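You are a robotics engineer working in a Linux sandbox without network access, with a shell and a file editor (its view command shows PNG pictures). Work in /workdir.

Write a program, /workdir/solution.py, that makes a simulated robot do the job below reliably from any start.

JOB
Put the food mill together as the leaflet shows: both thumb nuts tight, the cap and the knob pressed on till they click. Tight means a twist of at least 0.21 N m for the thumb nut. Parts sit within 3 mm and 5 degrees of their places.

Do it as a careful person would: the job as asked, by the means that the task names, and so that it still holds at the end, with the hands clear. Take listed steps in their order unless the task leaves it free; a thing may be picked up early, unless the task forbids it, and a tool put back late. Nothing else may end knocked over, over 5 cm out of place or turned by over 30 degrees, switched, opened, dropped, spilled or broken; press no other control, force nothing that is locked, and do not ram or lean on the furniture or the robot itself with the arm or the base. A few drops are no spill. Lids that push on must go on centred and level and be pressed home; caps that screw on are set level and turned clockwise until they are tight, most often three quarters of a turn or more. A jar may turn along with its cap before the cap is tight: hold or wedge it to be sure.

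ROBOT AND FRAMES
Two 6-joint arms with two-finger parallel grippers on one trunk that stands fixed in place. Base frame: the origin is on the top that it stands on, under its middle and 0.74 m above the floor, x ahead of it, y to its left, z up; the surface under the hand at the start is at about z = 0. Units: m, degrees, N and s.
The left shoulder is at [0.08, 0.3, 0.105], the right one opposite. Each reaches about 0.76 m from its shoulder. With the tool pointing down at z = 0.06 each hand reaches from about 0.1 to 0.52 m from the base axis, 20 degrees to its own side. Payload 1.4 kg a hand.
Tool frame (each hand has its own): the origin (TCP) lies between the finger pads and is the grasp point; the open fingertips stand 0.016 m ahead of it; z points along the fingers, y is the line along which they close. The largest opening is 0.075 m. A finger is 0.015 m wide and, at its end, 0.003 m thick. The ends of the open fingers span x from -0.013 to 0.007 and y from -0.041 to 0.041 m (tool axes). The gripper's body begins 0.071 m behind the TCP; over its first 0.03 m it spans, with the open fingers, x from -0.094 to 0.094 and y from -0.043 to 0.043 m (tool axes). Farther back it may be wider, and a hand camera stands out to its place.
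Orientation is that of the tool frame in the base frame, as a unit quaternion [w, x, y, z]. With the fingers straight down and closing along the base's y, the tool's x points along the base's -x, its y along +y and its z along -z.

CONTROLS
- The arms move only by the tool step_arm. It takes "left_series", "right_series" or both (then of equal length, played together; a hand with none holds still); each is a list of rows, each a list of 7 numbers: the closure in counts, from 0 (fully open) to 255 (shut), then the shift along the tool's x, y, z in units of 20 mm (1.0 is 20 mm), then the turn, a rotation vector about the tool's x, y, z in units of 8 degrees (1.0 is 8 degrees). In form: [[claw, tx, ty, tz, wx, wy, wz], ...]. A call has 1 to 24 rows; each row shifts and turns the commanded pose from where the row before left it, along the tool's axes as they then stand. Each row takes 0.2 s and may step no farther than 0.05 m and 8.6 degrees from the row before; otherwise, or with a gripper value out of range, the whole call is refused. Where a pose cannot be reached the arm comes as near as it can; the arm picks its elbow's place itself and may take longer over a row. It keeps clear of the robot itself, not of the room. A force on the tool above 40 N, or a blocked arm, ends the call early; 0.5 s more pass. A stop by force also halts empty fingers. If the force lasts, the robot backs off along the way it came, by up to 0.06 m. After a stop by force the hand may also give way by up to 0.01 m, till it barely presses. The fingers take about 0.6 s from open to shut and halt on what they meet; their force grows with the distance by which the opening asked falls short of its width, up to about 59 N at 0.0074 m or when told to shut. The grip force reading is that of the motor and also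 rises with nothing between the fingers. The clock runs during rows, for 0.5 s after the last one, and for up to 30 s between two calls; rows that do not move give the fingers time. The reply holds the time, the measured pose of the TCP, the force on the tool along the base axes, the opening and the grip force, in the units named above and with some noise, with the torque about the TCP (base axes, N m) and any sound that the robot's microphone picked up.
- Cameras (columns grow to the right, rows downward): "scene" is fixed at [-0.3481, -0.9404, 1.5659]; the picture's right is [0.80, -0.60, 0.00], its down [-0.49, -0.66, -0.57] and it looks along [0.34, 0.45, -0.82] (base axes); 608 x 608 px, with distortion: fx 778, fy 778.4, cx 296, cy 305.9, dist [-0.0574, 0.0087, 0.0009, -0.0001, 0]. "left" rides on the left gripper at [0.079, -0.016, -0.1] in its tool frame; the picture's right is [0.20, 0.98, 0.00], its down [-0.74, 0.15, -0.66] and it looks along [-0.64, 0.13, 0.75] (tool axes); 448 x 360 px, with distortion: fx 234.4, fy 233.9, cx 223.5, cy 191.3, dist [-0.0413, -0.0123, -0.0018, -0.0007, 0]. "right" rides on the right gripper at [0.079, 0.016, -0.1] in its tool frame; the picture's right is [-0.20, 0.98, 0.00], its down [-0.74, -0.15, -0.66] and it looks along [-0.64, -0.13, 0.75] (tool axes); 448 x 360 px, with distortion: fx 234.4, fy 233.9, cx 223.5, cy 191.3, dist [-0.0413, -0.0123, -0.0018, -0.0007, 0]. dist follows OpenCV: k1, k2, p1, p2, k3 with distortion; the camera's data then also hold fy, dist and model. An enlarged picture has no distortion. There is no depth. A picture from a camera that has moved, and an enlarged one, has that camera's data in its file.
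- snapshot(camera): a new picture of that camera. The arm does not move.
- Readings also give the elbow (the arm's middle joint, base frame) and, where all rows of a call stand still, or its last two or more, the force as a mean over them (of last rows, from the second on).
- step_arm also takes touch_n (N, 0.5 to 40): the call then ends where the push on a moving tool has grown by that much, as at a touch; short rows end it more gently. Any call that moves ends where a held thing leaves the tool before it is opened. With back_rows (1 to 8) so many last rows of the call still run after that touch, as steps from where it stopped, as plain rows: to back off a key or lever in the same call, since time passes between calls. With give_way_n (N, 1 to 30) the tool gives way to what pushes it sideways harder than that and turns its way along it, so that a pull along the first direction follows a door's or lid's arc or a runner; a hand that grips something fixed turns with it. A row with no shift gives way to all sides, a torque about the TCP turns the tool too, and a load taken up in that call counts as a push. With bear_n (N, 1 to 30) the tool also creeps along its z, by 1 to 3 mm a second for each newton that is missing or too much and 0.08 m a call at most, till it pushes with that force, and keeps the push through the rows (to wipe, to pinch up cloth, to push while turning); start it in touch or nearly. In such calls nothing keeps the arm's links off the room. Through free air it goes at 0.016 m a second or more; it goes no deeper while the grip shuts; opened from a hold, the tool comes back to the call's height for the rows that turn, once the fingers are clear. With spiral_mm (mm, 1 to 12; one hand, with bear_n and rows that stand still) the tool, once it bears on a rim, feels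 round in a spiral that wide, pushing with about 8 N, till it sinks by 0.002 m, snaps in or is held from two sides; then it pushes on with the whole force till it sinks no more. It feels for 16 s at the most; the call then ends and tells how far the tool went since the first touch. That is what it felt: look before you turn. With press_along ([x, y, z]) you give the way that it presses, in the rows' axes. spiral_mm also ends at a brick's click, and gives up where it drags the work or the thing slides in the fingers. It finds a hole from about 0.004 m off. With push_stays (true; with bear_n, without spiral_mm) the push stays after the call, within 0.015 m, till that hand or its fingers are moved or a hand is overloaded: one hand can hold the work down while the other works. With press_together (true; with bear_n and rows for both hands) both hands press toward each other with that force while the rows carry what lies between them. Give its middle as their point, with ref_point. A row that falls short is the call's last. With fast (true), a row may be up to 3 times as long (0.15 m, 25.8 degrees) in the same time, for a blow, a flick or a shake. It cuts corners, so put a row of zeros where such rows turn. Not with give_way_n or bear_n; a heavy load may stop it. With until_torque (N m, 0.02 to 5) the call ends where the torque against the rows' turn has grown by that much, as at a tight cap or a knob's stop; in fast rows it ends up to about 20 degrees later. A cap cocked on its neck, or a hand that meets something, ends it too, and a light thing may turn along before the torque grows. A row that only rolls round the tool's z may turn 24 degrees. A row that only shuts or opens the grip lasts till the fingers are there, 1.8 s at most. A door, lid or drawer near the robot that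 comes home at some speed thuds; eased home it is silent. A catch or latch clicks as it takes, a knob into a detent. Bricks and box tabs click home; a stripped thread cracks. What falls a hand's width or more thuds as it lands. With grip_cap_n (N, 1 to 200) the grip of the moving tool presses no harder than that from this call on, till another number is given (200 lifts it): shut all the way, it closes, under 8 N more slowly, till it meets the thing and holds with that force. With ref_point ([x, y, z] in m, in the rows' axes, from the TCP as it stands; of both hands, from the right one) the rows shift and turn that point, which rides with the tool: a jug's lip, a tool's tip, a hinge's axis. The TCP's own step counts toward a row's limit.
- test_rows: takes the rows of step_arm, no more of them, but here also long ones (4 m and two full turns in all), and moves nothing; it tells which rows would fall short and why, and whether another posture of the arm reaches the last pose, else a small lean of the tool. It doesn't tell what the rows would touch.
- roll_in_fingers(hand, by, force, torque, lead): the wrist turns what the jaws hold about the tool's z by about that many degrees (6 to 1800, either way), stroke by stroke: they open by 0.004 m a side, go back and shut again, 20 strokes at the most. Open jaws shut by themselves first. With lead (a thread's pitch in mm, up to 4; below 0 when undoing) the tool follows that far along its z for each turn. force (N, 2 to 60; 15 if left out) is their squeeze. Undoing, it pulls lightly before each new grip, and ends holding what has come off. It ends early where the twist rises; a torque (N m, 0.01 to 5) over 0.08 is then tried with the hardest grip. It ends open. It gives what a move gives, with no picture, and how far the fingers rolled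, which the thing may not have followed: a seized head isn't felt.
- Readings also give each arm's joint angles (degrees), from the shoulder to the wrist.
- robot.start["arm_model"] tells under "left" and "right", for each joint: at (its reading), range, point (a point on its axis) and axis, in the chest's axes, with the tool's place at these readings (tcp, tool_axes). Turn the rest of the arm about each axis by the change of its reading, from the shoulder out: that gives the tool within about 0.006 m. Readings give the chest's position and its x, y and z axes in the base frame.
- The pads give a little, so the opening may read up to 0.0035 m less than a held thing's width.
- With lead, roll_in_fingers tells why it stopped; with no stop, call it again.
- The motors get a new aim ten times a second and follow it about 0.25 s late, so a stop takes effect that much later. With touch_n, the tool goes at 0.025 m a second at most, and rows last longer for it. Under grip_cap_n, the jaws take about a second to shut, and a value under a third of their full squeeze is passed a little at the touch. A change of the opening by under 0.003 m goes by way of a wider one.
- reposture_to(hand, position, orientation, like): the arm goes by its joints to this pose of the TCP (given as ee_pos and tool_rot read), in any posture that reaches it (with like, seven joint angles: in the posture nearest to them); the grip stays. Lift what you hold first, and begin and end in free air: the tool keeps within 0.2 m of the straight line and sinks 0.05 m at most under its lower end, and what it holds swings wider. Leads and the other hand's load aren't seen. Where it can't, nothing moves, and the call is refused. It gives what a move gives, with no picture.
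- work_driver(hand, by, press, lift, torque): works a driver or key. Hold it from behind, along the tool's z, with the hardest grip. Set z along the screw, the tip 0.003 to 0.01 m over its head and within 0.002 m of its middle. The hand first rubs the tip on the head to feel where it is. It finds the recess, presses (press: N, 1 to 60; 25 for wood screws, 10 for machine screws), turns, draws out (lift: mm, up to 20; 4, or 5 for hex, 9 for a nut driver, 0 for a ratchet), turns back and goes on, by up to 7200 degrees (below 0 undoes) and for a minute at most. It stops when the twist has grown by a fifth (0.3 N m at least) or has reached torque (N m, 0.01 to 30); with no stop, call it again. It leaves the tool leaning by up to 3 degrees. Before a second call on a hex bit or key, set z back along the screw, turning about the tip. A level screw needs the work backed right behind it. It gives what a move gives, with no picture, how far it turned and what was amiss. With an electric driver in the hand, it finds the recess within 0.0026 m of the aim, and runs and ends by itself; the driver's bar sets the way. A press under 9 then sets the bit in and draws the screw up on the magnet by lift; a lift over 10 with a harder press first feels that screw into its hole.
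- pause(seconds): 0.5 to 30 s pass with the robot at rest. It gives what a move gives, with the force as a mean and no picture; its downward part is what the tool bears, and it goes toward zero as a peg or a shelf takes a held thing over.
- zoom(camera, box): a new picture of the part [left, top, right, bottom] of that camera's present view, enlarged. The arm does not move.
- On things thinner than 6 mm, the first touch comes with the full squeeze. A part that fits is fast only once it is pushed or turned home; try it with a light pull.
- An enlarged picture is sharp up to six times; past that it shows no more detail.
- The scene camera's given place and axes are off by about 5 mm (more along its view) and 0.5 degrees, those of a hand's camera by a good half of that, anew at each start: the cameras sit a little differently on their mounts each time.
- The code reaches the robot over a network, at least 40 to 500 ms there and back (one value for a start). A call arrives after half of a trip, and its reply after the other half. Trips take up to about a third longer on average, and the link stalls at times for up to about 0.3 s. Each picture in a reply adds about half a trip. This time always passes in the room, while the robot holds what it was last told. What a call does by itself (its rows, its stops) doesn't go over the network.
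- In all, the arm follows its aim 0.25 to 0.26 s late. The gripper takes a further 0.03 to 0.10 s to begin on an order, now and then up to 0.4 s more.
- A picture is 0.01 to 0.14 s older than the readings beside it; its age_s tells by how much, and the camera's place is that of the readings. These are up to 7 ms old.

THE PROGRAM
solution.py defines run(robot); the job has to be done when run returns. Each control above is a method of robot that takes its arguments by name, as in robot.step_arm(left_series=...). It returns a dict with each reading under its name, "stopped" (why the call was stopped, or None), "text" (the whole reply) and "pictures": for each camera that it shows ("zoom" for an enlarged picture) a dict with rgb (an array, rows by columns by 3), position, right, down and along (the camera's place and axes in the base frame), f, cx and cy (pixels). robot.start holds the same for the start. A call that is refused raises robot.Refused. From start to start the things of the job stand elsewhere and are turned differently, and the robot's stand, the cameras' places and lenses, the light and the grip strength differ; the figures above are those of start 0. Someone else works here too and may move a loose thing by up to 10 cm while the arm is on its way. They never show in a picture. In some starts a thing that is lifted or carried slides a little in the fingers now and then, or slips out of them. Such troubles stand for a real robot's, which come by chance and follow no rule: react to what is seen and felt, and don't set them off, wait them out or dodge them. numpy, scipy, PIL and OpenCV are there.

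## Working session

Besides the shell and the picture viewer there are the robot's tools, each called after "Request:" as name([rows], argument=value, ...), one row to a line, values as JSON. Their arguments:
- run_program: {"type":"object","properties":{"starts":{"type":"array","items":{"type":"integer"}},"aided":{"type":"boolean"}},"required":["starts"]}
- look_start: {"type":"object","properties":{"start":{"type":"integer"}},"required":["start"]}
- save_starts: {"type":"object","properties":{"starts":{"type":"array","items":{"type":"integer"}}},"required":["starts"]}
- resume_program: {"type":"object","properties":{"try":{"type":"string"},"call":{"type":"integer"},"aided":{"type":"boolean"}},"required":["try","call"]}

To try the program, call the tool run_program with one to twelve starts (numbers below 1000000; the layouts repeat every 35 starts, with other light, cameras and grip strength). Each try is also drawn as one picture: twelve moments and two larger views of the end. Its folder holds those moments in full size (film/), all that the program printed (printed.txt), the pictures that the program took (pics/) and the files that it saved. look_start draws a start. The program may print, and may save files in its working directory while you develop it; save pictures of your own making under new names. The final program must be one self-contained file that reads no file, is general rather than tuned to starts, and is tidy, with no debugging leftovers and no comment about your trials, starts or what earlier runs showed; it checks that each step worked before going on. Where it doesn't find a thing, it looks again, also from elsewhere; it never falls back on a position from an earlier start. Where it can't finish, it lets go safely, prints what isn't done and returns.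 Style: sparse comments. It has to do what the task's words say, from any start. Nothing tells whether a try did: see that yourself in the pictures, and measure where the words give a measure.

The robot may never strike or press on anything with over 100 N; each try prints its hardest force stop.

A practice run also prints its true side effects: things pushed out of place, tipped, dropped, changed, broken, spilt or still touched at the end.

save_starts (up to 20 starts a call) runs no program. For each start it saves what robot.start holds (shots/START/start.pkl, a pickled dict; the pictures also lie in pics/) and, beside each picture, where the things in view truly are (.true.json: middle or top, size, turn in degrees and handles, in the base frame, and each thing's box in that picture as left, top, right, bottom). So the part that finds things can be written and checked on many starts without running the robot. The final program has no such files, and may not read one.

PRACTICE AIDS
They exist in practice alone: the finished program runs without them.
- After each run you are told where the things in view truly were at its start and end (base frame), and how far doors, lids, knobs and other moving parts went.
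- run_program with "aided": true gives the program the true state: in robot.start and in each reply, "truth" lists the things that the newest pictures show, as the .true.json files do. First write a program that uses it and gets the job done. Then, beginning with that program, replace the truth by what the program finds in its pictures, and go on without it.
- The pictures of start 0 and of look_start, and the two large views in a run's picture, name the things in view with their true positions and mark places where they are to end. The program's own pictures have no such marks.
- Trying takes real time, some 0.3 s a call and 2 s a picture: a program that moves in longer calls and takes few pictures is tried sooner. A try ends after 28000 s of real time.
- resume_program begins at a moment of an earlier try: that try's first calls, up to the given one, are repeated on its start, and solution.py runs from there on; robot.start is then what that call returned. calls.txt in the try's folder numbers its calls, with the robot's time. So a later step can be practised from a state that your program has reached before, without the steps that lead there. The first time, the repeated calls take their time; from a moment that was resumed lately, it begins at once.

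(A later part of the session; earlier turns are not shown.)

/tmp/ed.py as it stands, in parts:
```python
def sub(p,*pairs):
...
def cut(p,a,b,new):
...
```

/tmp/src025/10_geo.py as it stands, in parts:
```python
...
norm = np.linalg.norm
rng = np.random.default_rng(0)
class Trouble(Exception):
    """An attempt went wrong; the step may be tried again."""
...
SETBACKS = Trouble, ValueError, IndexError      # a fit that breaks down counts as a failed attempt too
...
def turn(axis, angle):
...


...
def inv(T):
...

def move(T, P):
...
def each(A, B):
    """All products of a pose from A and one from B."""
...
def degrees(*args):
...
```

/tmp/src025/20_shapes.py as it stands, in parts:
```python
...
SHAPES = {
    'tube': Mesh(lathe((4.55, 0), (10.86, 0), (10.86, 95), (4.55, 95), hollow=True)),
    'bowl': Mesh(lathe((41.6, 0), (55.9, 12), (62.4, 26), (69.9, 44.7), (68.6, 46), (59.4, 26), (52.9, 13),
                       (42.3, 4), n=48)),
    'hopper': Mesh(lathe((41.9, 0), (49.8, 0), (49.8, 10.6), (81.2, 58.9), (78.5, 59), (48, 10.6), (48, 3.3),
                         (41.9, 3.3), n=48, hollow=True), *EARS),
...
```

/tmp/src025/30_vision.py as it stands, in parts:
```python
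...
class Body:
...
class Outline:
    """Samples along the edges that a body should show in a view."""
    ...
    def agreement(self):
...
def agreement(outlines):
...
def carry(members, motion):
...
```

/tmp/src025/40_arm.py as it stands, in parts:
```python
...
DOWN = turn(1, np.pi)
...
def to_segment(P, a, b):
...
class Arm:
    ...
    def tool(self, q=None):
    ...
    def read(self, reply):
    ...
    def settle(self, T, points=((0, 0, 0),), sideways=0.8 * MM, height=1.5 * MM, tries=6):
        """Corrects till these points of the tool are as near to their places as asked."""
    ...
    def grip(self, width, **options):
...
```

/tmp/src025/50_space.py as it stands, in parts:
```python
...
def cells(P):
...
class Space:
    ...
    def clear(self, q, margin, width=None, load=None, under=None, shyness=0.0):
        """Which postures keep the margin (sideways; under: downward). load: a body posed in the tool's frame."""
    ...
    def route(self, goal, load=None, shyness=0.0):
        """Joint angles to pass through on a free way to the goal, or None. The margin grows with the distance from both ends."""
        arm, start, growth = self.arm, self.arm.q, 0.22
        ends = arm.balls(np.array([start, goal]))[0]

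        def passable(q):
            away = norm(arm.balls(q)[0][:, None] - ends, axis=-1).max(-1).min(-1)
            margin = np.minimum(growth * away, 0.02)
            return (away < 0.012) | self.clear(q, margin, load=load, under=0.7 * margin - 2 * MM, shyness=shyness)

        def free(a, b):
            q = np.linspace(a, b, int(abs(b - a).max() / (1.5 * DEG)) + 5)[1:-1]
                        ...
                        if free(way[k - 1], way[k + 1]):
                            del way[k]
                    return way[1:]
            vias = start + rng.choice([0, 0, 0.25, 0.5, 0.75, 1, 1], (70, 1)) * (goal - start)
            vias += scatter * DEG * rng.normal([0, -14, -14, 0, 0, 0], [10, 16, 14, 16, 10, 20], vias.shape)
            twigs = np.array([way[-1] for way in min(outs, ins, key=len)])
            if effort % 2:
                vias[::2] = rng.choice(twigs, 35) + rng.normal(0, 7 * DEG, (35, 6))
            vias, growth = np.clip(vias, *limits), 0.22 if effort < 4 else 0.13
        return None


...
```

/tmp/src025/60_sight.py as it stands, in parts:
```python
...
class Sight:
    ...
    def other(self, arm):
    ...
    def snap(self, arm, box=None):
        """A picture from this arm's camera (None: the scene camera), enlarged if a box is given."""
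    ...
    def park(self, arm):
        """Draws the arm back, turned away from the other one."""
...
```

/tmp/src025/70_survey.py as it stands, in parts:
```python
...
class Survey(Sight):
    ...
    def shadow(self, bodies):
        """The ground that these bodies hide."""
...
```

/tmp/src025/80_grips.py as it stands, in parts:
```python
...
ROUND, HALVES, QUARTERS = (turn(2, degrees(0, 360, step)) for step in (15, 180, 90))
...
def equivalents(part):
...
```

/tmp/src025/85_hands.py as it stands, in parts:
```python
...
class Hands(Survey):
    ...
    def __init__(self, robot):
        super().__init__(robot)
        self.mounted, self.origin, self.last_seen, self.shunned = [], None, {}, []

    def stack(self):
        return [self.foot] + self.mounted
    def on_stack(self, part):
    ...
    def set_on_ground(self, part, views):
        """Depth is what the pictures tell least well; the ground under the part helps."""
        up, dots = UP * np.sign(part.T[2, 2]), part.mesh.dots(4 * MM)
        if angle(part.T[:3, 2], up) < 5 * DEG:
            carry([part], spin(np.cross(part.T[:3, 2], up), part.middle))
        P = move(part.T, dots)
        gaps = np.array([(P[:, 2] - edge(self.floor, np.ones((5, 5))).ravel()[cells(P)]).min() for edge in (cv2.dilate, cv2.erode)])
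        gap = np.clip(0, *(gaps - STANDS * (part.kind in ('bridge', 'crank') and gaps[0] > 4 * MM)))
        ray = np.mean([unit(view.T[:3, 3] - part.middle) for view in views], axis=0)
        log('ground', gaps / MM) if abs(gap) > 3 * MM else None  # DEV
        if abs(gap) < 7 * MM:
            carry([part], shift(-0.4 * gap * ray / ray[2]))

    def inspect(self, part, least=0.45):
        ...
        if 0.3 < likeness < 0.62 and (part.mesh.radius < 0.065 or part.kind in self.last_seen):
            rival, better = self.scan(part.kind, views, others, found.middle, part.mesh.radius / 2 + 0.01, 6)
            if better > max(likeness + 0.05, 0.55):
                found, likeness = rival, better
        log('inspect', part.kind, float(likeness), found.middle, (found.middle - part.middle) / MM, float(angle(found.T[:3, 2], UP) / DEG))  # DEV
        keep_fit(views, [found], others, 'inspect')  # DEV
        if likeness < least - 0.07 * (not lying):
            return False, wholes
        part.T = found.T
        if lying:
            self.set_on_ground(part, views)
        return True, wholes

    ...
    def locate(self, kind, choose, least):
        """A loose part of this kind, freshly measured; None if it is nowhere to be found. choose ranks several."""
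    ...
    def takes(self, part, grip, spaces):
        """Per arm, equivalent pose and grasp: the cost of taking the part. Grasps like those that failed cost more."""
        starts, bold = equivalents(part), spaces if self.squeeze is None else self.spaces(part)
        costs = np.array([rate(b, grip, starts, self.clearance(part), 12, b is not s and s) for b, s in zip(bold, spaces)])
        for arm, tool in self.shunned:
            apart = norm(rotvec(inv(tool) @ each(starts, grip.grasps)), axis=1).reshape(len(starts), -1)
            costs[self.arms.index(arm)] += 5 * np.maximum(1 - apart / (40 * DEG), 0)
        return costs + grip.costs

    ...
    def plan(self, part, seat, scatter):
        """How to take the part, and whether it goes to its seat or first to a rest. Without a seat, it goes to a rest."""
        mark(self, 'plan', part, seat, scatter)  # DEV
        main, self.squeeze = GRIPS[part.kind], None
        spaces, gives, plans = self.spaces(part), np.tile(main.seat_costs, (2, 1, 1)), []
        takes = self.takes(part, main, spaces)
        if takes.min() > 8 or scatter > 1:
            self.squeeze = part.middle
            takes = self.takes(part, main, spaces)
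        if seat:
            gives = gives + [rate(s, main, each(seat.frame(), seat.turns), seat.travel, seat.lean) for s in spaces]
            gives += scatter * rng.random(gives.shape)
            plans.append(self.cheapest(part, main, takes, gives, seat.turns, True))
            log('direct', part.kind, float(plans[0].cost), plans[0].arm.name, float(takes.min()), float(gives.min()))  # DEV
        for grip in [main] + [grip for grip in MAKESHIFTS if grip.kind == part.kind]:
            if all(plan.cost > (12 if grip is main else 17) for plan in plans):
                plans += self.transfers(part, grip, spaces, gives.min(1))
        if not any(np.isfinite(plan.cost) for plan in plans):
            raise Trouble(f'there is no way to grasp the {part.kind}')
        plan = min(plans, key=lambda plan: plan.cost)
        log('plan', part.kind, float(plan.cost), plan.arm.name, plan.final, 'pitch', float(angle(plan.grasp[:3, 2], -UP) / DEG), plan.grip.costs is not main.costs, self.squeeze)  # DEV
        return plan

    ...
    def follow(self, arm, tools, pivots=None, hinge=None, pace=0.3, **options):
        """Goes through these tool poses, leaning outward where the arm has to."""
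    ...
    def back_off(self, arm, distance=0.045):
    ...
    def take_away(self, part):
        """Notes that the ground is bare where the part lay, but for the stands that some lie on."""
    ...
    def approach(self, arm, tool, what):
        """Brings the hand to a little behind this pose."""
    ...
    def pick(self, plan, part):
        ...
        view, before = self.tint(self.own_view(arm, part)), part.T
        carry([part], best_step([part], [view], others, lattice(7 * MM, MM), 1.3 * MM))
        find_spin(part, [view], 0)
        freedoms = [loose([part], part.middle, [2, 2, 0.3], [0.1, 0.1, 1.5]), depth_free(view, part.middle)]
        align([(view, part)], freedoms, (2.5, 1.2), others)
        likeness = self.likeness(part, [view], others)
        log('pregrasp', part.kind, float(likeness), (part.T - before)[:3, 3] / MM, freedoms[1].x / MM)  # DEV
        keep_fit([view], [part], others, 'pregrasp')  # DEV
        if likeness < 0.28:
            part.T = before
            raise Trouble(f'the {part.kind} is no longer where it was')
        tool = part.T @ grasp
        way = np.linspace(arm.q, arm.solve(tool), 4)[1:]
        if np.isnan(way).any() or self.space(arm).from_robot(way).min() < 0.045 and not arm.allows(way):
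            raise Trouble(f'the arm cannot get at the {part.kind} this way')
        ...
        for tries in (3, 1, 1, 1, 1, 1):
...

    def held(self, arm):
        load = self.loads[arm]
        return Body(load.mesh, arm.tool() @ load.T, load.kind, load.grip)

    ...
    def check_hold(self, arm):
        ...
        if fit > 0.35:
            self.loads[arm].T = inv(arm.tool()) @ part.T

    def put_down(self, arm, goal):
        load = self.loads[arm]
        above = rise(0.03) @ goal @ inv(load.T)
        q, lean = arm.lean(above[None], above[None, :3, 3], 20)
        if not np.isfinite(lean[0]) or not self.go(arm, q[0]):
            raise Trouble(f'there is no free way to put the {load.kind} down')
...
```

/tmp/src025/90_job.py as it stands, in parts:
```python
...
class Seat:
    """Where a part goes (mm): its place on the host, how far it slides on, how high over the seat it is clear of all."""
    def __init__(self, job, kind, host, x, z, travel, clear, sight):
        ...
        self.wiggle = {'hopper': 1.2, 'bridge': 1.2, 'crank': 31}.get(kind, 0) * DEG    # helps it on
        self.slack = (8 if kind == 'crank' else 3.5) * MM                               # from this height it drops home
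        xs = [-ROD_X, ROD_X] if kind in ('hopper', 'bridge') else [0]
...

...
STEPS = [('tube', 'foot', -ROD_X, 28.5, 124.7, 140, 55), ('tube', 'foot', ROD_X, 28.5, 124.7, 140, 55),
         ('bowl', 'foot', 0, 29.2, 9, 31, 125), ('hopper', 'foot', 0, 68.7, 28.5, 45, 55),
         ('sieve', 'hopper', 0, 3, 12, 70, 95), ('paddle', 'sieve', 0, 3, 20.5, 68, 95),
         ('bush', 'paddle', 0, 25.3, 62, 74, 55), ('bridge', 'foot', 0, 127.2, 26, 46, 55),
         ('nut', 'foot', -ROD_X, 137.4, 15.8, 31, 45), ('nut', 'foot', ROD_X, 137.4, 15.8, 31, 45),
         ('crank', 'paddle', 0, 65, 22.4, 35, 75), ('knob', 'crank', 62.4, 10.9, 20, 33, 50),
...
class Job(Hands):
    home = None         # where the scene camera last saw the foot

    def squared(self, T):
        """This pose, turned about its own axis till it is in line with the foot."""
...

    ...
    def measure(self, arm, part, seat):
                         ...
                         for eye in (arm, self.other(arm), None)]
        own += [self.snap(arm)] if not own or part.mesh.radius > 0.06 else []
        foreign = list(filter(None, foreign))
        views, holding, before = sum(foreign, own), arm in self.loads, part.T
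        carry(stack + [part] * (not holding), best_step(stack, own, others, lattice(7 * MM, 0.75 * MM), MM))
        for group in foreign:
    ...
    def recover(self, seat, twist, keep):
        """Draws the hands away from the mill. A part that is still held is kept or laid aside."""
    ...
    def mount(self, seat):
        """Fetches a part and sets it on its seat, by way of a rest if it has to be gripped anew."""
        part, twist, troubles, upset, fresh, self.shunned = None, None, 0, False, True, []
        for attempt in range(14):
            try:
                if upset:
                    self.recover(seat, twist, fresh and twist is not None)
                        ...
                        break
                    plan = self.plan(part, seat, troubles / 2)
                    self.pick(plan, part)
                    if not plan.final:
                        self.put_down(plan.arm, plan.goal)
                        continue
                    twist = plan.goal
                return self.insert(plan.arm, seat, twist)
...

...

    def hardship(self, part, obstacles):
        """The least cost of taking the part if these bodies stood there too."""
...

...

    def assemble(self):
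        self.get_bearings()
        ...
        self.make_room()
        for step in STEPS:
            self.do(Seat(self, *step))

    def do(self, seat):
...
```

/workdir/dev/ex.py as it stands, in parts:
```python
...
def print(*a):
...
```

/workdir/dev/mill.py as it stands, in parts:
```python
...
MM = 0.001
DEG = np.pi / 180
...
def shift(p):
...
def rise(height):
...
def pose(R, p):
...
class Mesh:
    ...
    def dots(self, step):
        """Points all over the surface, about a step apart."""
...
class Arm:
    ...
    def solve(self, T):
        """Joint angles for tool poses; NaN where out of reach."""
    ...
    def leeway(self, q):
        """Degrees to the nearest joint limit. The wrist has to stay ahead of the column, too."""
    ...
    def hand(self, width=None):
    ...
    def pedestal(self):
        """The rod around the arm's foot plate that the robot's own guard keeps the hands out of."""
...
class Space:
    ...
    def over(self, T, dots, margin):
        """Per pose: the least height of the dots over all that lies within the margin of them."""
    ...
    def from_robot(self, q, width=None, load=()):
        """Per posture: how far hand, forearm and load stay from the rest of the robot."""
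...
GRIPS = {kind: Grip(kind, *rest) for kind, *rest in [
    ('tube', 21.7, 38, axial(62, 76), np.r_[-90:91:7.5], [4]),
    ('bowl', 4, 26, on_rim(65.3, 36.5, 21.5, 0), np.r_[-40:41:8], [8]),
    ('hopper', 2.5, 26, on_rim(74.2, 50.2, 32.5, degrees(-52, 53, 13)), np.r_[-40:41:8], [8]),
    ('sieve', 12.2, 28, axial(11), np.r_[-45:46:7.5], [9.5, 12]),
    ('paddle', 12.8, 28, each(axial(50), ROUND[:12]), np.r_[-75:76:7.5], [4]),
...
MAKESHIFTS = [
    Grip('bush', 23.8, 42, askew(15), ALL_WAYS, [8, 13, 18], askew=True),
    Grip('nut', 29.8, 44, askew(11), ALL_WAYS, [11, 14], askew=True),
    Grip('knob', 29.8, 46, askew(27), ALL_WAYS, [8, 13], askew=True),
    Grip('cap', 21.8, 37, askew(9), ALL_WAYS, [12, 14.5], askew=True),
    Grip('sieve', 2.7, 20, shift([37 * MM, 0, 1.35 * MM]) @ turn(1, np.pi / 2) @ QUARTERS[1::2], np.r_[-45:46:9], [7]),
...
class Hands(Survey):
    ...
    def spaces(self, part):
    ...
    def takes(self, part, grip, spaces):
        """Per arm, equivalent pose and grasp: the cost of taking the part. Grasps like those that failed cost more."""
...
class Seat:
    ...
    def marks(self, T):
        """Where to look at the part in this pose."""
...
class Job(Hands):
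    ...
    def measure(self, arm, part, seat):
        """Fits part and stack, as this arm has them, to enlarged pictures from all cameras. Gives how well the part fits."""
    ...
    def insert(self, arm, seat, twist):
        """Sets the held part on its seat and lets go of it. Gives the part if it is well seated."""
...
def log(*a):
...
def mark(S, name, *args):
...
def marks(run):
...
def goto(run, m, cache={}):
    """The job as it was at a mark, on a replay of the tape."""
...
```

```bash
cd /workdir; cat > /tmp/near.py <<'E'
import sys; sys.path.insert(0,'/workdir/dev')
from mill import *
np.set_printoptions(precision=1, suppress=True, linewidth=200)
run='025_start120'; M=marks(run)
m=[m for m in M if m[1]=='plan'][-1]; S,(part,seat,sc)=goto(run,m); print(m[0],part.middle/MM)
arm=S.arms[1]; print('base',arm.base/MM, arm.pedestal())
S.squeeze=part.middle
sp=S.spaces(part)[1]
Rs=Rotation.random(60000,random_state=1).as_matrix(); Rs=Rs[Rs[:,2,2]<-0.3]
for y in (-0.328,-0.30,-0.36):
  for x in (0.09,0.10,0.108,0.115,0.123,0.13,0.14):
    T=pose(Rs,np.tile([x,y,0.019],(len(Rs),1)))@rise(-0.016)
    q=arm.solve(T); k=np.flatnonzero(arm.leeway(q)>1); n0=len(k)
    g=sp.from_robot(q[k],0.0) if len(k) else np.zeros(0); 
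    ok=g>0; kk=k[ok]
    fr=sp.over(T[kk],arm.hand(0).dots(9*MM),2*MM)>-2*MM if len(kk) else []
    print(y,x,'ik',n0,'guard',ok.sum(),'free',np.sum(fr),'best gap',round(g.max()/MM,1) if len(k) else None, (q[k][g.argmax()]/DEG, T[k][g.argmax()][:3,2]) if len(k) else '')
E
python /tmp/near.py
```

```text
810 [ 108.2 -323.9   11.8]
base [  60. -300.  105.] (array([ 0.1, -0.4,  0. ]), array([ 0.1, -0.2,  0. ]), 0.033)
-0.328 0.09 ik 12494 guard 0 free 0.0 best gap -2.5 (array([ -9.2,  28. , 137.1,  86.2,  19.9, 114.4]), array([-0.9, -0.2, -0.3]))
-0.328 0.1 ik 12747 guard 1630 free 0 best gap 4.7 (array([ -8.7,  29.2, 134.6,  87.5,  19.4, 114.5]), array([-0.9, -0.2, -0.3]))
-0.328 0.108 ik 12941 guard 2413 free 50 best gap 11.0 (array([-12.2,  31.2, 131.8,  88.1,  18.7, 108.9]), array([-0.9, -0.1, -0.3]))
-0.328 0.115 ik 13056 guard 2934 free 116 best gap 16.8 (array([ -8.7,  29.8, 131.1,  88.2,  19.2, 108.9]), array([-0.9, -0.2, -0.3]))
-0.328 0.123 ik 13186 guard 3525 free 181 best gap 23.7 (array([ -3.3,  27.4, 130.9,  87.5,  20.7, 106.5]), array([-0.9, -0.3, -0.4]))
-0.328 0.13 ik 13292 guard 4005 free 222 best gap 29.9 (array([ -5.2,  28.1, 129. ,  87.7,  20.1, 102.5]), array([-0.9, -0.3, -0.4]))
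-0.328 0.14 ik 13333 guard 4599 free 257 best gap 39.0 (array([ -6.9,  22.3, 129.2,  85.8,  19.3,  98.6]), array([-0.8, -0.2, -0.5]))
-0.3 0.09 ik 12446 guard 0 free 0.0 best gap -10.8 (array([ -8. ,   5.9, 144.2,  80. ,  12.7,  91.9]), array([-0.8, -0.1, -0.6]))
-0.3 0.1 ik 12691 guard 0 free 0.0 best gap -0.9 (array([ -2.3,   7.8, 142. ,  79.5,  13.2,  87. ]), array([-0.7, -0.2, -0.6]))
-0.3 0.108 ik 12882 guard 2158 free 0 best gap 7.1 (array([ -2.2,   9.3, 140.1,  79.9,  13.1,  87. ]), array([-0.7, -0.2, -0.6]))
-0.3 0.115 ik 13028 guard 2691 free 2 best gap 14.1 (array([ -2.1,  10.6, 138.4,  80.2,  13. ,  87.1]), array([-0.7, -0.2, -0.6]))
-0.3 0.123 ik 13185 guard 3262 free 7 best gap 22.0 (array([ -2. ,  12.1, 136.5,  80.6,  13. ,  87.1]), array([-0.7, -0.2, -0.6]))
-0.3 0.13 ik 13284 guard 3693 free 20 best gap 28.9 (array([ -1.8,  18.6, 132.8,  83.1,  13. ,  91.3]), array([-0.8, -0.2, -0.6]))
-0.3 0.14 ik 13354 guard 4269 free 14 best gap 38.9 (array([ -3.6,  21.7, 129.8,  84.8,  12.2,  93.8]), array([-0.8, -0.2, -0.5]))
-0.36 0.09 ik 12508 guard 0 free 0.0 best gap -2.8 (array([-18.2,  28.5, 135.3,  86.1,  28.3, 111.1]), array([-0.9, -0.2, -0.3]))
-0.36 0.1 ik 12704 guard 1660 free 8 best gap 4.4 (array([-17.3,  29.7, 132.8,  87.4,  27.5, 111.4]), array([-0.9, -0.2, -0.3]))
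-0.36 0.108 ik 12857 guard 3104 free 307 best gap 10.8 (array([-14.6,  28.1, 132.3,  88.1,  27.2, 116.1]), array([-0.9, -0.2, -0.3]))
-0.36 0.115 ik 12955 guard 3825 free 531 best gap 16.7 (array([ -9.5,  28. , 132.1,  87.9,  28.4, 114.7]), array([-0.9, -0.3, -0.3]))
-0.36 0.123 ik 13069 guard 4493 free 699 best gap 23.6 (array([-10.6,  30.8, 129. ,  87.7,  28.4, 102.7]), array([-0.9, -0.3, -0.3]))
-0.36 0.13 ik 13153 guard 4969 free 796 best gap 29.9 (array([-11.1,  28.5, 128.2,  87.6,  27.8, 102.8]), array([-0.9, -0.3, -0.4]))
-0.36 0.14 ik 13246 guard 5477 free 879 best gap 39.1 (array([-14.5,  22.6, 128. ,  88.3,  24.8, 115.1]), array([-0.9, -0.2, -0.5]))
```

```bash
cd /workdir; cat > /tmp/near2.py <<'E'
import sys; sys.path.insert(0,'/workdir/dev')
import mill
from mill import *
np.set_printoptions(precision=1, suppress=True, linewidth=200)
run='025_start120'; M=marks(run)
m=[m for m in M if m[1]=='inspect'][0]; S,(part,)=goto(run,m); print(m[0],part.middle/MM)
mill.log=lambda *a:None
S.unseen=np.where(S.shadow([part]),S.floor,S.unseen)
print('clutter near', (S.clutter[240:290:4, 320:350:3]*1000).astype(int))
for y in (-0.27,-0.30,-0.328,-0.36,-0.39):
  line=''
  for x in (0.108,0.115,0.123,0.13,0.14,0.15):
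    part.T=shift([x,y,0.0]); S.squeeze=part.middle; sp=S.spaces(part); S.shunned=[]
    c=[S.takes(part,g,sp).min() for g in [GRIPS['nut']]+[g for g in MAKESHIFTS if g.kind=='nut']]
    line+=f' {x}: '+'/'.join(f'{v:.0f}' for v in c)
  print(y,line,flush=True)
E
timeout 500 python /tmp/near2.py; sed -n '/def carve/,/def tour/p' src/70_survey.py; grep -h "nut" runs/022_start85/log.txt | grep "inspect\|later" | head -8 | cut -c1-150
```

```text
95 [ 145.1 -293.6    9.1]
clutter near [[ 0  0  0  0  0  0  0  0  0  0]
 [ 0  0  0  0  0  0  0  0  0  0]
 [ 0  0  0  0  0  0  0  0  0  0]
 [ 0  0  0  0  0  0  0  0  0  0]
 [ 0  0  0  0  0  0  0  0  0  0]
 [ 0  0  0  0  0  0  0  0  0  0]
 [ 0  0  0  0  0  0  0  0  0  0]
 [ 0  0  0  0  0  0  0  0  0  0]
 [ 0  0  0  0  0  0  0  0  0  0]
 [ 0  0  0  0  0  0  0  0  0  0]
 [ 0  0  0  0  0  0  0  0  0  0]
 [ 0  0  0  0  0  0  0  0  0  0]
 [16 16 16 16 16 16 16 16 16 16]]
-0.27  0.108: inf/inf 0.115: inf/inf 0.123: 8/7 0.13: 6/6 0.14: 5/5 0.15: inf/4
-0.3  0.108: inf/inf 0.115: inf/inf 0.123: inf/10 0.13: inf/7 0.14: inf/8 0.15: inf/inf
-0.328  0.108: inf/inf 0.115: inf/inf 0.123: inf/inf 0.13: inf/10 0.14: inf/inf 0.15: inf/inf
-0.36  0.108: inf/inf 0.115: inf/8 0.123: inf/7 0.13: inf/7 0.14: 13/8 0.15: inf/inf
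-0.39  0.108: inf/inf 0.115: 6/6 0.123: 4/4 0.13: 3/3 0.14: 3/3 0.15: 6/3
    def carve(self, views):
        """Lowers the clutter wherever bare ground was seen through the air."""
        heights = np.full(GRID, 1.0, np.float32)
        for z in np.array([130, 100, 80, 64, 48, 36, 26, BOARD_TOP, 8, 0]) * MM:
            votes, looks = np.zeros((2, *GRID), np.uint8)
            for flags in (overhead(view, view.flags, z) for view in views if view.arm):
                votes += flags & GROUND > 0
                looks += flags & SHOWN
            heights[(votes > looks // 5) & (z > self.floor - MM)] = z
        self.unseen = np.minimum(self.unseen, heights)
        self.tidy()

    def tidy(self):
        """Takes what is known out of the clutter. Nothing is taken to rise steeply from open ground."""
        known = self.shadow(self.standing())
        for arm in self.arms:
            known |= norm(places() - arm.base[:2], axis=-1) < 0.075
        clutter = cv2.morphologyEx(self.unseen * ~known, cv2.MORPH_OPEN, np.ones((3, 3)))
        inland = cv2.distanceTransform(np.uint8(clutter > self.floor + MM), cv2.DIST_L2, 5) * CELL
        self.clutter = np.minimum(clutter, 0.065 + 2 * inland).clip(self.floor)
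        self.slopes = np.minimum(clutter, 1.3 * inland).clip(self.floor)

    def shadow(self, bodies):
        """The ground that these bodies hide."""
        under = stamp(np.zeros(GRID), bodies) > 0
        return grow(under, 4) | grow(under, 12) & (self.floor > 0)

    def tour(self, arm, spots, most, seen):
 151.2 #81 c26 later nut 1.563 1.563
 151.2 #81 c26 later nut inf inf
 182.5 #91 c26 inspect nut 0.844 [ 0.144 -0.29   0.012] [-0.73  -0.101  3.426] 0.679
1095.3 #688 c64 inspect nut 0.206 [ 0.18  -0.289  0.013] [  5.654 -10.704 -14.626] 32.345
1145.8 #717 c73 inspect nut 0.422 [ 0.232 -0.245  0.085] [ 1.879 -7.727 -6.527] 97.599
1156.6 #725 c77 inspect nut 0.384 [ 0.231 -0.25   0.079] [-1.396 -5.018 -6.282] 97.537
1177.4 #736 c80 inspect nut 0.452 [ 0.234 -0.248  0.073] [ 3.066  1.787 -5.288] 96.103
1188.2 #744 c84 inspect nut 0.405 [ 0.234 -0.249  0.073] [ 0.241 -0.571 -0.49 ] 95.063
```

```bash
cd /workdir; grep -n "def agreement" -A12 src/30_vision.py; grep -n "def likeness" -A16 src/70_survey.py; cat > /tmp/bowlstat.py <<'E'
import sys; sys.path.insert(0,'/workdir/dev')
import mill, glob
from mill import *
mill.log=lambda *a:None
real=mill.align
last=[None]
def spy(*a,**k):
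    last[0]=real(*a,**k); return last[0]
mill.align=spy
for run in sys.argv[1:]:
    line=run[2:]
    for m in marks(run):
        if m[1]=='measure' and m[3][2]==('seat',3):
            S,(arm,part,seat)=goto(run,m)
            try: S.measure(arm,part,seat)
            except Trouble: pass
            except EOFError: line+=' EOF'; continue
            o=[o for o in last[0] if o.body.kind=='bowl']
            line+=f' {agreement(o):.2f}({sum(len(x.u) for x in o)})'
    print(line,flush=True)
E
timeout 560 python /tmp/bowlstat.py $(ls runs | grep "^025") $(ls runs | grep "^024")
```

```text
139:    def agreement(self):
140-        slack = max(1.5, 0.45 * self.fine)
141-        gaps, weights, _ = self.misfit(slack)
142-        return np.minimum(3 * weights, 1) * (abs(gaps) < slack)
143-
144-
145-class Freedom:
146-    """Unknowns that move views or bodies. Each member has a basis from the unknowns to its twist in the base frame."""
147-
148-    def __init__(self, bases, spread, x=None):
149-        self.bases, self.spread = bases, np.asarray(spread, float)
150-        self.x = np.zeros(len(self.spread)) if x is None else x.copy()
151-
--
196:def agreement(outlines):
197-    return np.concatenate([o.agreement() for o in outlines]).mean() if outlines else 0.0
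198-
199-
200-def edge_maps(view, coarse):
201-    """Edge strength in eight directions, in the picture shrunk by this factor.
202-
203-    Where the view has a mask of what is known, that counts for nothing, and the rest only as far as it stands out.
204-    """
205-    if coarse not in view.maps:
206-        image = cv2.GaussianBlur(view.rgb.astype(np.float32), (0, 0), 0.5 * coarse + 0.3)
207-        image = cv2.resize(image, None, fx=1 / coarse, fy=1 / coarse)
208-        gx, gy = cv2.Sobel(image, -1, 1, 0, scale=1 / 8), cv2.Sobel(image, -1, 0, 1, scale=1 / 8)
186:    def likeness(self, body, views, others):
187-        """How well the views bear the body out, by its edges and by its tint."""
188-        scores = []
189-        for view in views:
190-            outline = Outline(view, body, others, 120)
191-            if len(outline) > 8 and outline.share > 0.3:
192-                outline.seek(3, view.rgb)
193-                x, y = np.round((outline.u * 3 + outline.u.mean(0)) / 4).astype(int).T
194-                share = (view.flags[y, x] & LOOKS[body.kind][0] > 0).mean()
195-                scores.append(outline.agreement().mean() * min(0.5 + share, 1))
196-        return np.sum(scores) / (len(scores) + 0.25)
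197-
198-    def fit(self, body, views, others, reaches, spread, tilt, count=100):
199-        """Fits the body to copies of the views; reaches in mm."""
200-        views = [copy.copy(view) for view in views]
201-        freedoms = [loose([body], body.middle, spread, tilt)] + [loose([v], v.T[:3, 3], 0.6, 0.2) for v in views]
202-        align([(v, body) for v in views], freedoms, reaches, others, count=count)
5_start120 0.77(226) 0.80(214) 0.59(166)
5_start122 0.86(390) 0.76(271) 0.66(177)
5_start38 0.80(216) 0.80(208) 0.87(173) 0.87(165)
5_start39 0.25(138) 0.29(125) 0.29(135) 0.44(148)
5_start40 0.81(156) 0.80(142) 0.84(167) 0.70(126)
5_start41 0.75(200) 0.74(180) 0.78(193) 0.69(226)
5_start43 0.76(350) 0.77(297) 0.74(265) 0.68(237)
5_start44 0.86(241) 0.89(261) 0.81(152)
5_start64 0.68(361) 0.66(364) 0.50(205)
5_start65 0.75(184) 0.75(177) 0.79(183) 0.64(156)
5_start68 0.74(229) 0.75(224) 0.75(227)
5_start71 0.79(146) 0.79(148) 0.84(145) 0.73(135)
4_start26 0.57(281) 0.53(284) 0.58(285) 0.53(373)
4_start27 0.75(253) 0.76(246) 0.76(188)
4_start28 0.79(186) 0.80(171) 0.85(174) 0.68(216)
4_start29 0.87(190) 0.85(181) 0.76(171)
4_start30 0.76(261) 0.73(250) 0.68(285)
4_start31 0.76(220) 0.71(195) 0.66(198)
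4_start32 0.81(233) 0.78(221) 0.77(156)
4_start33 0.83(152) 0.86(153) 0.87(132)
4_start34 0.82(174) 0.84(192) 0.63(180)
4_start37 0.77(262) 0.79(264) 0.79(284) 0.83(162)
4_start45 0.75(250) 0.83(280) 0.83(249) 0.87(266) 0.71(211)
4_start51 0.87(335) 0.87(299) 0.85(236)
```

```bash
cd /workdir; sed -n '/^class Outline/,/def seek/p' src/30_vision.py; sed -n '/def missing/,$p' src/70_survey.py; grep -n "SETBACKS\|class Trouble\|class Slip" -A2 src/10_geo.py
```

```text
class Outline:
    """Samples along the edges that a body should show in a view."""

    def __init__(self, view, body, others=(), count=240):
        self.view, self.body = view, body
        mesh, M = body.mesh, inv(view.T) @ body.T
        front = (mesh.normals @ inv(M)[:3, 3] > mesh.levels)[mesh.flanks]
        rim = front[:, 0] != front[:, 1]
        shown = np.flatnonzero(rim | (mesh.sharp & front[:, 0]))
        a, b = move(M, mesh.points)[mesh.edges[shown].T]
        length = np.minimum(norm(view.pixel(a) - view.pixel(b), axis=1), 700) * (np.maximum(a, b)[:, 2] > 0.03)
        ends = np.cumsum(length)
        spacing = max(2.5, length.sum() / (8 * count))
        at = np.arange(1, length.sum(), spacing)
        k = np.searchsorted(ends, at)
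        P = b[k] + ((ends[k] - at) / length[k])[:, None] * (a - b)[k]
        keep = np.flatnonzero((P[:, 2] > 0.03) & view.shows(view.pixel(P)))
        if len(keep) > count:
            keep, spacing = keep[np.linspace(0, len(keep) - 1, count).astype(int)], spacing * len(keep) / count
        keep = keep[~hidden(P[keep], mesh, M, 0.4 * MM)]
        whole = len(keep)
        for other, N in view.obstacles(o for o in others if o is not body):
            if len(keep):
                keep = keep[~hidden(P[keep], other, N, 1.5 * MM)]
        self.share = len(keep) / max(whole, 1)
        P, k = P[keep], k[keep]
        self.points, self.u, self.rim = move(inv(M), P), view.pixel(P), rim[shown][k]
        self.ways, self.along = unit(b - a)[k] @ M[:3, :3], unit(view.pixel(P + 1e-3 * (b - a)[k]) - self.u)
        self.across = self.along[:, ::-1] * [1, -1]
        self.fine = view.f * MM / np.median(P[:, 2]) if len(P) else 1.0      # pixels per mm
        self.length = len(P) * spacing / self.fine

    def __len__(self):
        return len(self.u)

    def seek(self, reach, image):
    def missing(self):
        held = self.parts + list(self.loads.values())
        return [(kind, n) for kind in COUNTS for n in [COUNTS[kind] - sum(b.kind == kind for b in held)] if n]

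    def spots(self):
        return move(self.board.T, np.mgrid[-0.55:0.56:0.025, -0.17:0.26:0.025, 0.01:0.02].reshape(3, -1).T)

    def take_stock(self, views, near=None):
        self.carve([self.tint(view) for view in views])
        for kind, count in self.missing():
            self.parts += self.search(kind, views, count, near)
        self.tidy()

    def get_bearings(self):
        """Calibrates the arms and finds the parts."""
        self.rise_from_start()
        views = []
        for bearings in ((-80, -50, -20, 10, 40, 68), (-65, -35, -5, 25, 55, 85)):
            for arm in self.arms:
                self.park(self.other(arm))
                own = self.sweep(arm, bearings)
                self.calibrate_lens(arm, own)
                views += own
                self.park(arm)
            views.append(self.snap(None))
            if self.find_foot(views):
                break
        else:
            raise Trouble('the foot of the mill is not to be seen')
        self.calibrate(views, [(40, 28), (20, 14), (7, 4)])
        self.sample_wood(views)
        self.carve([self.tint(view) for view in views])
        for arm in self.arms:
            views += self.tour(arm, self.spots(), 11, [view.T for view in views if view.arm])
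            self.park(arm)
        if self.calibrate(views, [(16, 10), (7, 5), (4, 3)]) < 0.4:
            raise Trouble('the arms could not be calibrated')
        self.unseen = np.maximum(self.unseen, np.float32(0.16))
        self.take_stock(views)
        self.ceiling = 0.0
23:class Trouble(Exception):
24-    """An attempt went wrong; the step may be tried again."""
25-
--
27:class Slip(Trouble):
28-    """The hand no longer holds its part."""
29-
--
31:SETBACKS = Trouble, ValueError, IndexError      # a fit that breaks down counts as a failed attempt too
32-
33-
```

```bash
cd /workdir; cat > /tmp/e4.py <<'E'
exec(open('/tmp/ed.py').read())
sub('50_space.py',
("arm, start, growth = self.arm, self.arm.q, 0.22\n","arm, start, growth, headroom = self.arm, self.arm.q, 0.22, 1.6 if load else 1.0       # a moving arm sags\n"),
("under=0.7 * margin - 2 * MM, shyness","under=headroom * margin - 2 * MM, shyness"),
("            vias, growth = np.clip(vias, *limits), 0.22 if effort < 4 else 0.13\n",
 "            vias, growth = np.clip(vias, *limits), 0.22 if effort < 5 else 0.13\n            headroom = headroom if effort < 2 else max(headroom - 0.45, 0.7)\n"))
sub('85_hands.py',
("""        self.mounted, self.origin, self.last_seen, self.shunned = [], None, {}, []
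""","""        self.mounted, self.origin, self.last_seen, self.shunned = [], None, {}, []
        self.afloat = 0.0       # how far over the ground the arm's errors make the part last measured seem
"""),
("""        if abs(gap) < 7 * MM:
            carry([part], shift(-0.4 * gap * ray / ray[2]))
""","""        drop = 0.4 * gap * (abs(gap) < 7 * MM)
        carry([part], shift(-drop * ray / ray[2]))
        self.afloat = np.clip(gap - MM, 0, 8 * MM) * (gap < 12 * MM)
"""),
("""        part.T = found.T
        if lying:
""","""        part.T, self.afloat = found.T, 0.0
        if lying:
"""),
("""        starts, bold = equivalents(part), spaces""","""        starts, bold = rise(-self.afloat) @ equivalents(part), spaces"""),
("""        if likeness < 0.28:
            part.T = before
            raise Trouble(f'the {part.kind} is no longer where it was')
""","""        if likeness < 0.28:
            part.T = before
            if Outline(view, part, others).share > 0.35:
                raise Trouble(f'the {part.kind} is no longer where it was')
"""),
("""        if not any(np.isfinite(plan.cost) for plan in plans):
            raise Trouble(f'there is no way to grasp the {part.kind}')
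        plan = min(plans, key=lambda plan: plan.cost)
""","""        plan = min((plan for plan in plans if np.isfinite(plan.cost)), key=lambda plan: plan.cost, default=None)
        if plan is None:  # DEV
            log('no plan'); return None  # DEV
"""),
("""    def held(self, arm):
""","""    def pushes(self, arm, part):
        \"\"\"Ways to push the part along the ground with the tips of the shut fingers: the cost, and the tool's poses.\"\"\"
        spaces, P = self.spaces(part), move(part.T, part.mesh.dots(4 * MM))
        space, wary, plate = spaces[self.arms.index(arm)], self.space(arm), arm.pedestal()[:2]
        attitudes = each(ROUND, each(DOWN @ turn(1, degrees(0, 76, 7.5)), ROUND)) @ rise(-0.016)
        for way in ROUND[:, :3, 0]:
            steps, tip = shift(np.outer(np.linspace(0, 0.065, 6), way)), part.middle + way * (((P - part.middle) @ way).min() - 0.013)
            goal = Body(part.mesh, steps[-2] @ part.T, part.kind)
            gain = to_segment(goal.middle, *plate) - to_segment(part.middle, *plate)
            if gain < -2 * MM or space.over(steps[1:3], P, 0).min() < -0.008:
                continue
            tools = shift([*tip[:2], self.floor.ravel()[cells(part.middle)] + 0.008]) @ attitudes
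            for room, step, back in [(wary, steps[0], 0), (wary, steps[0], 0.045)] + [(space, step, 0) for step in steps[1:]]:
                tools = tools[room.clear(arm.solve(step @ tools @ rise(-back)), 2 * MM, 0, under=MM, shyness=0.004)]
            if len(tools):
                merits = np.minimum(space.from_robot(arm.solve(tools), 0), 0.02) + 0.01 * abs(tools[:, :3, 1] @ way)
                merits += np.minimum(space.over(steps[3] @ tools, arm.hand(0).dots(9 * MM), 6 * MM), 0.006)
                cost = min(self.takes(goal, GRIPS[part.kind], spaces).min(), 20) - 200 * gain - 300 * merits.max()
                yield cost, steps @ tools[merits.argmax()]

    def nudge(self, part):
        \"\"\"Pushes a part toward the open that cannot be grasped where it lies.\"\"\"
        mark(self, 'nudge', part)  # DEV
        arm = min(self.arms, key=lambda arm: norm(arm.base - part.middle))
        self.park(self.other(arm))
        arm.grip(0)
        pushes = [] if self.on_stack(part) else list(self.pushes(arm, part))
        if not pushes:
            raise Trouble(f'there is no way to grasp the {part.kind}')
        tools = min(pushes, key=lambda push: push[0] + 3 * rng.random())[1]
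        log('nudge', part.middle, tools[0, :3, 3], tools[-1, :3, 3], tools[0, :3, 2])  # DEV
        self.approach(arm, tools[0], part.kind)
        self.follow(arm, tools[0] @ rise(-np.linspace(0.035, 0, 5)))
        arm.settle(tools[0], sideways=2 * MM, height=2 * MM, tries=2)
        self.follow(arm, tools[1:], pace=0.15)
        log('nudged', (arm.tool() - tools[-1])[:3, 3] / MM, arm.force)  # DEV
        self.take_away(part)
        self.parts.append(part)
        carry([part], tools[3] @ inv(tools[0]))
        self.back_off(arm)

    def fetch(self, part, seat, scatter):
        \"\"\"Takes the part up and gives the plan; None if, so far, the part has only been brought to a better place.\"\"\"
        plan = self.plan(part, seat, scatter)
        if plan is None:
            return self.nudge(part)
        self.pick(plan, part)
        return plan if plan.final else self.put_down(plan.arm, plan.goal)

    def held(self, arm):
"""))
sub('90_job.py',
("self.slack = (8 if kind == 'crank' else 3.5) * MM                               #","self.slack = (8 if kind in ('crank', 'bridge') else 3.5) * MM                   #"),
("""    home = None         # where the scene camera last saw the foot
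""","""    home = None         # where the scene camera last saw the foot
    retakes = 2         # how often a step that has come undone may be done again
"""),
("""        own += [self.snap(arm)] if not own or part.mesh.radius > 0.06 else []
        foreign = list(filter(None, foreign))
""","""        foreign = list(filter(None, foreign))
        own += [self.snap(arm)] if not own or not foreign or part.mesh.radius > 0.06 else []
"""),
("""            self.loads[arm].T = inv(arm.tool()) @ part.T
        return fit
""","""            self.loads[arm].T = inv(arm.tool()) @ part.T
            bowl = [o for o in outlines if o.body is stack[-1] and o.body.kind == 'bowl']       # loose till the hopper is on
            if self.retakes and sum(map(len, bowl)) > 60 and agreement(bowl) < 0.4:
                self.retakes, self.last_seen['bowl'] = self.retakes - 1, self.mounted.pop().middle
                raise Trouble('the bowl is no longer on its seat')
        return fit
"""),
("""        \"\"\"Fetches a part and sets it on its seat, by way of a rest if it has to be gripped anew.\"\"\"
        part, twist, troubles, upset, fresh, self.shunned = None, None, 0, False, True, []
        for attempt in range(14):
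            try:
""","""        \"\"\"Fetches a part and sets it on its seat. Gives it, or None if the step before has come undone.\"\"\"
        part, twist, troubles, upset, fresh, step, self.shunned = None, None, 0, False, True, len(self.mounted), []
        for attempt in range(16):
            try:
                if len(self.mounted) < step:
                    return self.recover(seat, twist, False)
"""),
("""                    plan = self.plan(part, seat, troubles / 2)
                    self.pick(plan, part)
                    if not plan.final:
                        self.put_down(plan.arm, plan.goal)
                        continue
""","""                    plan = self.fetch(part, seat, troubles / 2)
                    if plan is None:
                        continue
"""),
("""        for step in STEPS:
            self.do(Seat(self, *step))
""","""        while len(self.mounted) < len(STEPS):
            self.do(Seat(self, *STEPS[len(self.mounted)]))
"""))
cut('90_job.py',"    def hardship(self","    def assemble(self",'''    def shut_in(self, part):
        """Whether the part is a small one that will be hard to take once the mill has grown beside it."""
        if part.kind not in ('bush', 'nut', 'knob', 'cap') or norm((part.middle - self.foot.middle)[:2]) > 0.2:
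            return False
        mill = [Body(SHAPES[kind], self.foot.T @ shift([x * MM, 0, z * MM])) for kind, host, x, z, *_ in STEPS if host == 'foot']
        parts, self.parts, self.squeeze = self.parts, self.parts + mill, part.middle
        cost = self.takes(part, GRIPS[part.kind], self.spaces(part)).min()
        self.parts, self.squeeze = parts, None
        log('later', part.kind, float(cost))  # DEV
        return cost > 12

    def make_room(self):
        """Moves such parts into the open beforehand."""
        for kind, place in [(part.kind, part.middle) for part in self.parts if self.shut_in(part)]:
            for attempt in range(7):
                try:
                    self.recover(None, None, False)
                    part = self.locate(kind, lambda b: norm(b.middle - place), 0.45)
                    if part is None or not self.shut_in(part) or self.fetch(part, None, attempt / 3):
                        break
                except SETBACKS as trouble:
                    log('TROUBLE', trouble, '' if isinstance(trouble, Trouble) else 'CRASH ' + __import__('traceback').format_exc())  # DEV
        self.recover(None, None, False)

''')
E
python /tmp/e4.py && python build.py lib; grep -n "def each" -A4 src/10_geo.py; sed -n '/def park/,/def sweep/p' src/60_sight.py; cat /tmp/short.py; cat dev/dry.py | head -70
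```

```text
2780 lines
98:def each(A, B):
99-    """All products of a pose from A and one from B."""
100-    return (A.reshape(-1, 1, 4, 4) @ B.reshape(1, -1, 4, 4)).reshape(-1, 4, 4)
101-
102-
    def park(self, arm):
        """Draws the arm back, turned away from the other one."""
        return self.go(arm, arm.parked)
del STEPS[3:]
import sys; sys.path.insert(0,'/workdir/dev')
import mill; from mill import *
L=[]; mill.log=lambda *a:L.append(a) or (V and print(*a))
V='-v' in sys.argv
class Dry:
    class Refused(Exception): pass
    def __init__(s,S): s.S=S; s.q={a.name:a.reading.copy() for a in S.arms}; s.cmd=dict(s.q); s.w={a.name:.075 for a in S.arms}; s.t=0; s.n=0; s.kind=None; s.strokes=0; s.width=None
    def reply(s,stopped=None,heard=None):
        r=dict(stopped=stopped,text='',heard=heard); s.n+=1; s.t+=.3
        for a in s.S.arms:
            q=s.q[a.name]; j=q/DEG; g=-a.side
            r.update({a.name+'_joint angles':[g*j[0],j[1],0,j[2],j[3],g*j[4]+90,g*j[5]],a.name+'_ee_pos':a.chain(q)[-1][:3,3]-a.drift,a.name+'_gripper_width':s.w[a.name],a.name+'_ft_force':[0,0,0],a.name+'_moment':[0,0,0]})
        return r
    def step_arm(s,fast=False,until_torque=None,grip_cap_n=None,**k):
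        (key,rows),=k.items(); a=next(a for a in s.S.arms if key.startswith(a.name)); T=a.chain(s.cmd[a.name])[-1]; m=3 if fast else 1
        assert 0<len(rows)<=24
        for r in rows:
            assert norm(r[1:4])*.02<=.05*m and norm(r[4:])*8<=8.6*m,r
            T=T@pose(Rotation.from_rotvec(np.array(r[4:])*8*DEG).as_matrix(),np.array(r[1:4])*.02)
            s.cmd[a.name]=c=a.solve(T); old=s.q[a.name]; s.q[a.name]=np.clip(old,c-BAND,c+BAND)
            if '-c' in sys.argv and s.seat and a in s.S.loads:
                P,P0=(move(inv(s.seat.frame())@a.tool(q+a.offset)@s.S.loads[a].T,s.seat.mouths)-s.seat.mouths*[0,0,1] for q in (s.q[a.name],old))
                e=min(norm((P-s.seat.mouths*w)[:,:2]-np.array([1.4,-1.0])*MM,axis=1).max() for w in (1,-1)); h=s.seat.travel
                if 1.3*MM<e<0.02 and P[:,2].max()<h and P0[:,2].max()>h-MM: s.q[a.name]=a.solve(rise(h-P[:,2].max())@a.chain(s.q[a.name])[-1])
        assert not np.isnan(s.q[a.name]).any(); s.t+=.2*len(rows)+.5
        s.w[a.name]=(s.width or GRIPS[s.kind].width) if rows[-1][0]==255 else .075*(1-rows[-1][0]/255)
        if until_torque:
            s.strokes+=len(rows)
            if s.strokes>100: s.strokes=0; s.cmd[a.name]=s.q[a.name]; return s.reply('torque')
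        return s.reply(heard='snap' if s.seat and s.kind in('cap','knob') and a in s.S.loads and s.S.height(a,s.seat)<0 else None)
    def test_rows(s,**k): return dict(text='')
    def reposture_to(s,hand,position,orientation,like):
        a=next(a for a in s.S.arms if a.name==hand); s.cmd[hand]=c=a.solve(pose(Rotation.from_quat(np.roll(orientation,-1)).as_matrix(),position+a.drift)); s.q[hand]=np.clip(s.q[hand],c-BAND,c+BAND); s.t+=1; s.rep=getattr(s,'rep',0)+1; return s.reply()
mill.best_step=lambda *a,**k:np.eye(4); mill.align=lambda *a,**k:[]; mill.agreement=lambda o:1.0
def snap(S,arm,box=None):
    v=copy.copy(S.wholes[arm]); v.T=arm.tool()@arm.lens if arm else S.scene_fix@v.T; v.arm=arm; v.flags=None; S.robot.t+=.3; S.robot.pics+=1; return v
Job.snap=snap; Job.tint=lambda S,v:v; Job.likeness=lambda *a:1.0; Job.carve=lambda S,v:S.tidy(); Job.guesses=lambda *a:[]
Job.recognise=lambda S,kind,poses,*a:(Body(SHAPES[kind],poses[0],kind),1.0)
def seated(S,arm,seat,part,bottom=0):
    S.measure(arm,part,seat); carry([part],rise(bottom-S.offset(seat,part)[1].mean())); return True
Job.seated=seated
t0=Job.tighten; Job.tighten=lambda *a:t0(*a) or True
p0=Job.put_down
def put_down(S,arm,goal):
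    p0(S,arm,goal); b=S.parts[-1]
    S.robot.width=None
    if goal[2,2]>.4: b.T=shift([*goal[:2,3],S.floor.ravel()[cells(goal[:3,3])]])@turn(2,np.arctan2(goal[1,0],goal[0,0]))
Job.put_down=put_down
l0=Job.let_go
def let_go(S,arm):
    b=l0(S,arm)
    if S.robot.seat and b.kind in('cap','knob') and S.on_stack(b): carry([b],rise(-S.offset(S.robot.seat,b)[1].mean()))
    return b
Job.let_go=let_go
k0=Job.pick
def pick(S,plan,part): S.robot.width=plan.grip.width; k0(S,plan,part)
Job.pick=pick; mill.find_spin=lambda *a:None
import os
def load(n):
    f=sorted(glob.glob(f'/workdir/runs/*_start{n}/cp_*_step_.pkl') or glob.glob(f'/workdir/runs/*_start{n}/cp_*_step0.pkl'))[-1]
    S=pickle.load(open(f,'rb'))[0]; S.__class__=Job; S.mounted=[]; S.origin=None; S.sounds=[]; S.ceiling=0; S.squeeze=None; S.last_seen={}; S.shunned=[]
    for b in S.parts: b.mesh=SHAPES[b.kind]
    S.foot.mesh=FOOT; S.tidy(); S.robot=R=Dry(S); R.pics=0
    for a in S.arms: a.robot=R; a.hands={}; a.aim=a.reading.copy(); a.adrift=False
    return S,R
if __name__=='__main__':
  for n in [int(a) for a in sys.argv[1:] if a.isdigit()]:
    S,R=load(n); out=[]; c0=time.process_time()
    L.clear(); R.kind='nut'; R.seat=None; S.make_room()
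    out.append('later '+' '.join(f'{x[1]}{x[2]:.0f}/{x[3]:.0f}' if x[0]=='later' else f"({x[3][0]}{x[6]:.0f} {x[2]:.0f})" if x[0]=='plan' else f'[{x[1]}]' for x in L if x[0] in('plan','TROUBLE') or x[0]=='later' and x[2]>6))
```

```bash
cd /workdir; cat > /tmp/e5.py <<'E'
exec(open('/tmp/ed.py').read())
cut('90_job.py',"    def make_room(self","    def assemble(self",'''    def make_room(self):
        """Moves such parts into the open beforehand."""
        for kind, place in [(part.kind, part.middle) for part in self.parts if self.shut_in(part)]:
            self.shunned = []
            for attempt in range(7):
                try:
                    part = self.locate(kind, lambda b: norm(b.middle - place), 0.45)
                    if part is None or not self.shut_in(part):
                        break
                    self.fetch(part, None, attempt / 3)
                except SETBACKS as trouble:
                    log('TROUBLE', trouble, '' if isinstance(trouble, Trouble) else 'CRASH ' + __import__('traceback').format_exc())  # DEV
                    self.recover(None, None, False)

''')
E
python /tmp/e5.py; echo "Job.afloat = 0.0" >> dev/hooks.py; python build.py lib; cat > /tmp/near3.py <<'E'
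import sys; sys.path.insert(0,'/workdir/dev')
import mill
from mill import *
np.set_printoptions(precision=2, suppress=True, linewidth=200)
run='025_start120'; M=marks(run)
mill.log=lambda *a:None
for name,m in (('early',[m for m in M if m[1]=='inspect'][0]),('late',[m for m in M if m[1]=='plan'][-1])):
  S,(part,*_)=goto(run,m); arm=S.arms[1]
  S.unseen=np.where(S.shadow([part]),S.floor,S.unseen)
  for x,y in ((.108,-.328),(.108,-.29),(.15,-.33),(.14,-.3),(.11,-.25)):
    part.T=shift([x,y,0.0]); S.squeeze=part.middle; S.shunned=[]; t=time.time()
    P=list(S.pushes(arm,part)); P.sort(key=lambda p:p[0])
    print(name,x,y,len(P),'t %.0f'%(time.time()-t),[(round(c,1),round(float(np.arctan2(*(T[-1]-T[0])[1::-1,3])/DEG))) for c,T in P[:5]], P[0][1][0,:3,2] if P else '', arm.solve(P[0][1][0])/DEG if P else '',flush=True)
E
timeout 560 python /tmp/near3.py
```

```text
2782 lines
early 0.108 -0.328 0 t 1 []  
early 0.108 -0.29 0 t 1 []  
early 0.15 -0.33 1 t 0 [(np.float64(2.3), -90)] [-0.37 -0.1  -0.92] [ 20.07  -8.14 143.64  66.92  -1.94 -55.32]
early 0.14 -0.3 2 t 1 [(np.float64(10.8), -75), (np.float64(11.1), -90)] [-0.5   0.   -0.87] [ 22.63  -2.53 141.67  68.92 -11.09 -55.15]
early 0.11 -0.25 0 t 2 []  
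late 0.108 -0.328 0 t 1 []  
late 0.108 -0.29 0 t 1 []  
late 0.15 -0.33 0 t 0 []  
late 0.14 -0.3 0 t 0 []  
late 0.11 -0.25 0 t 1 []  
```

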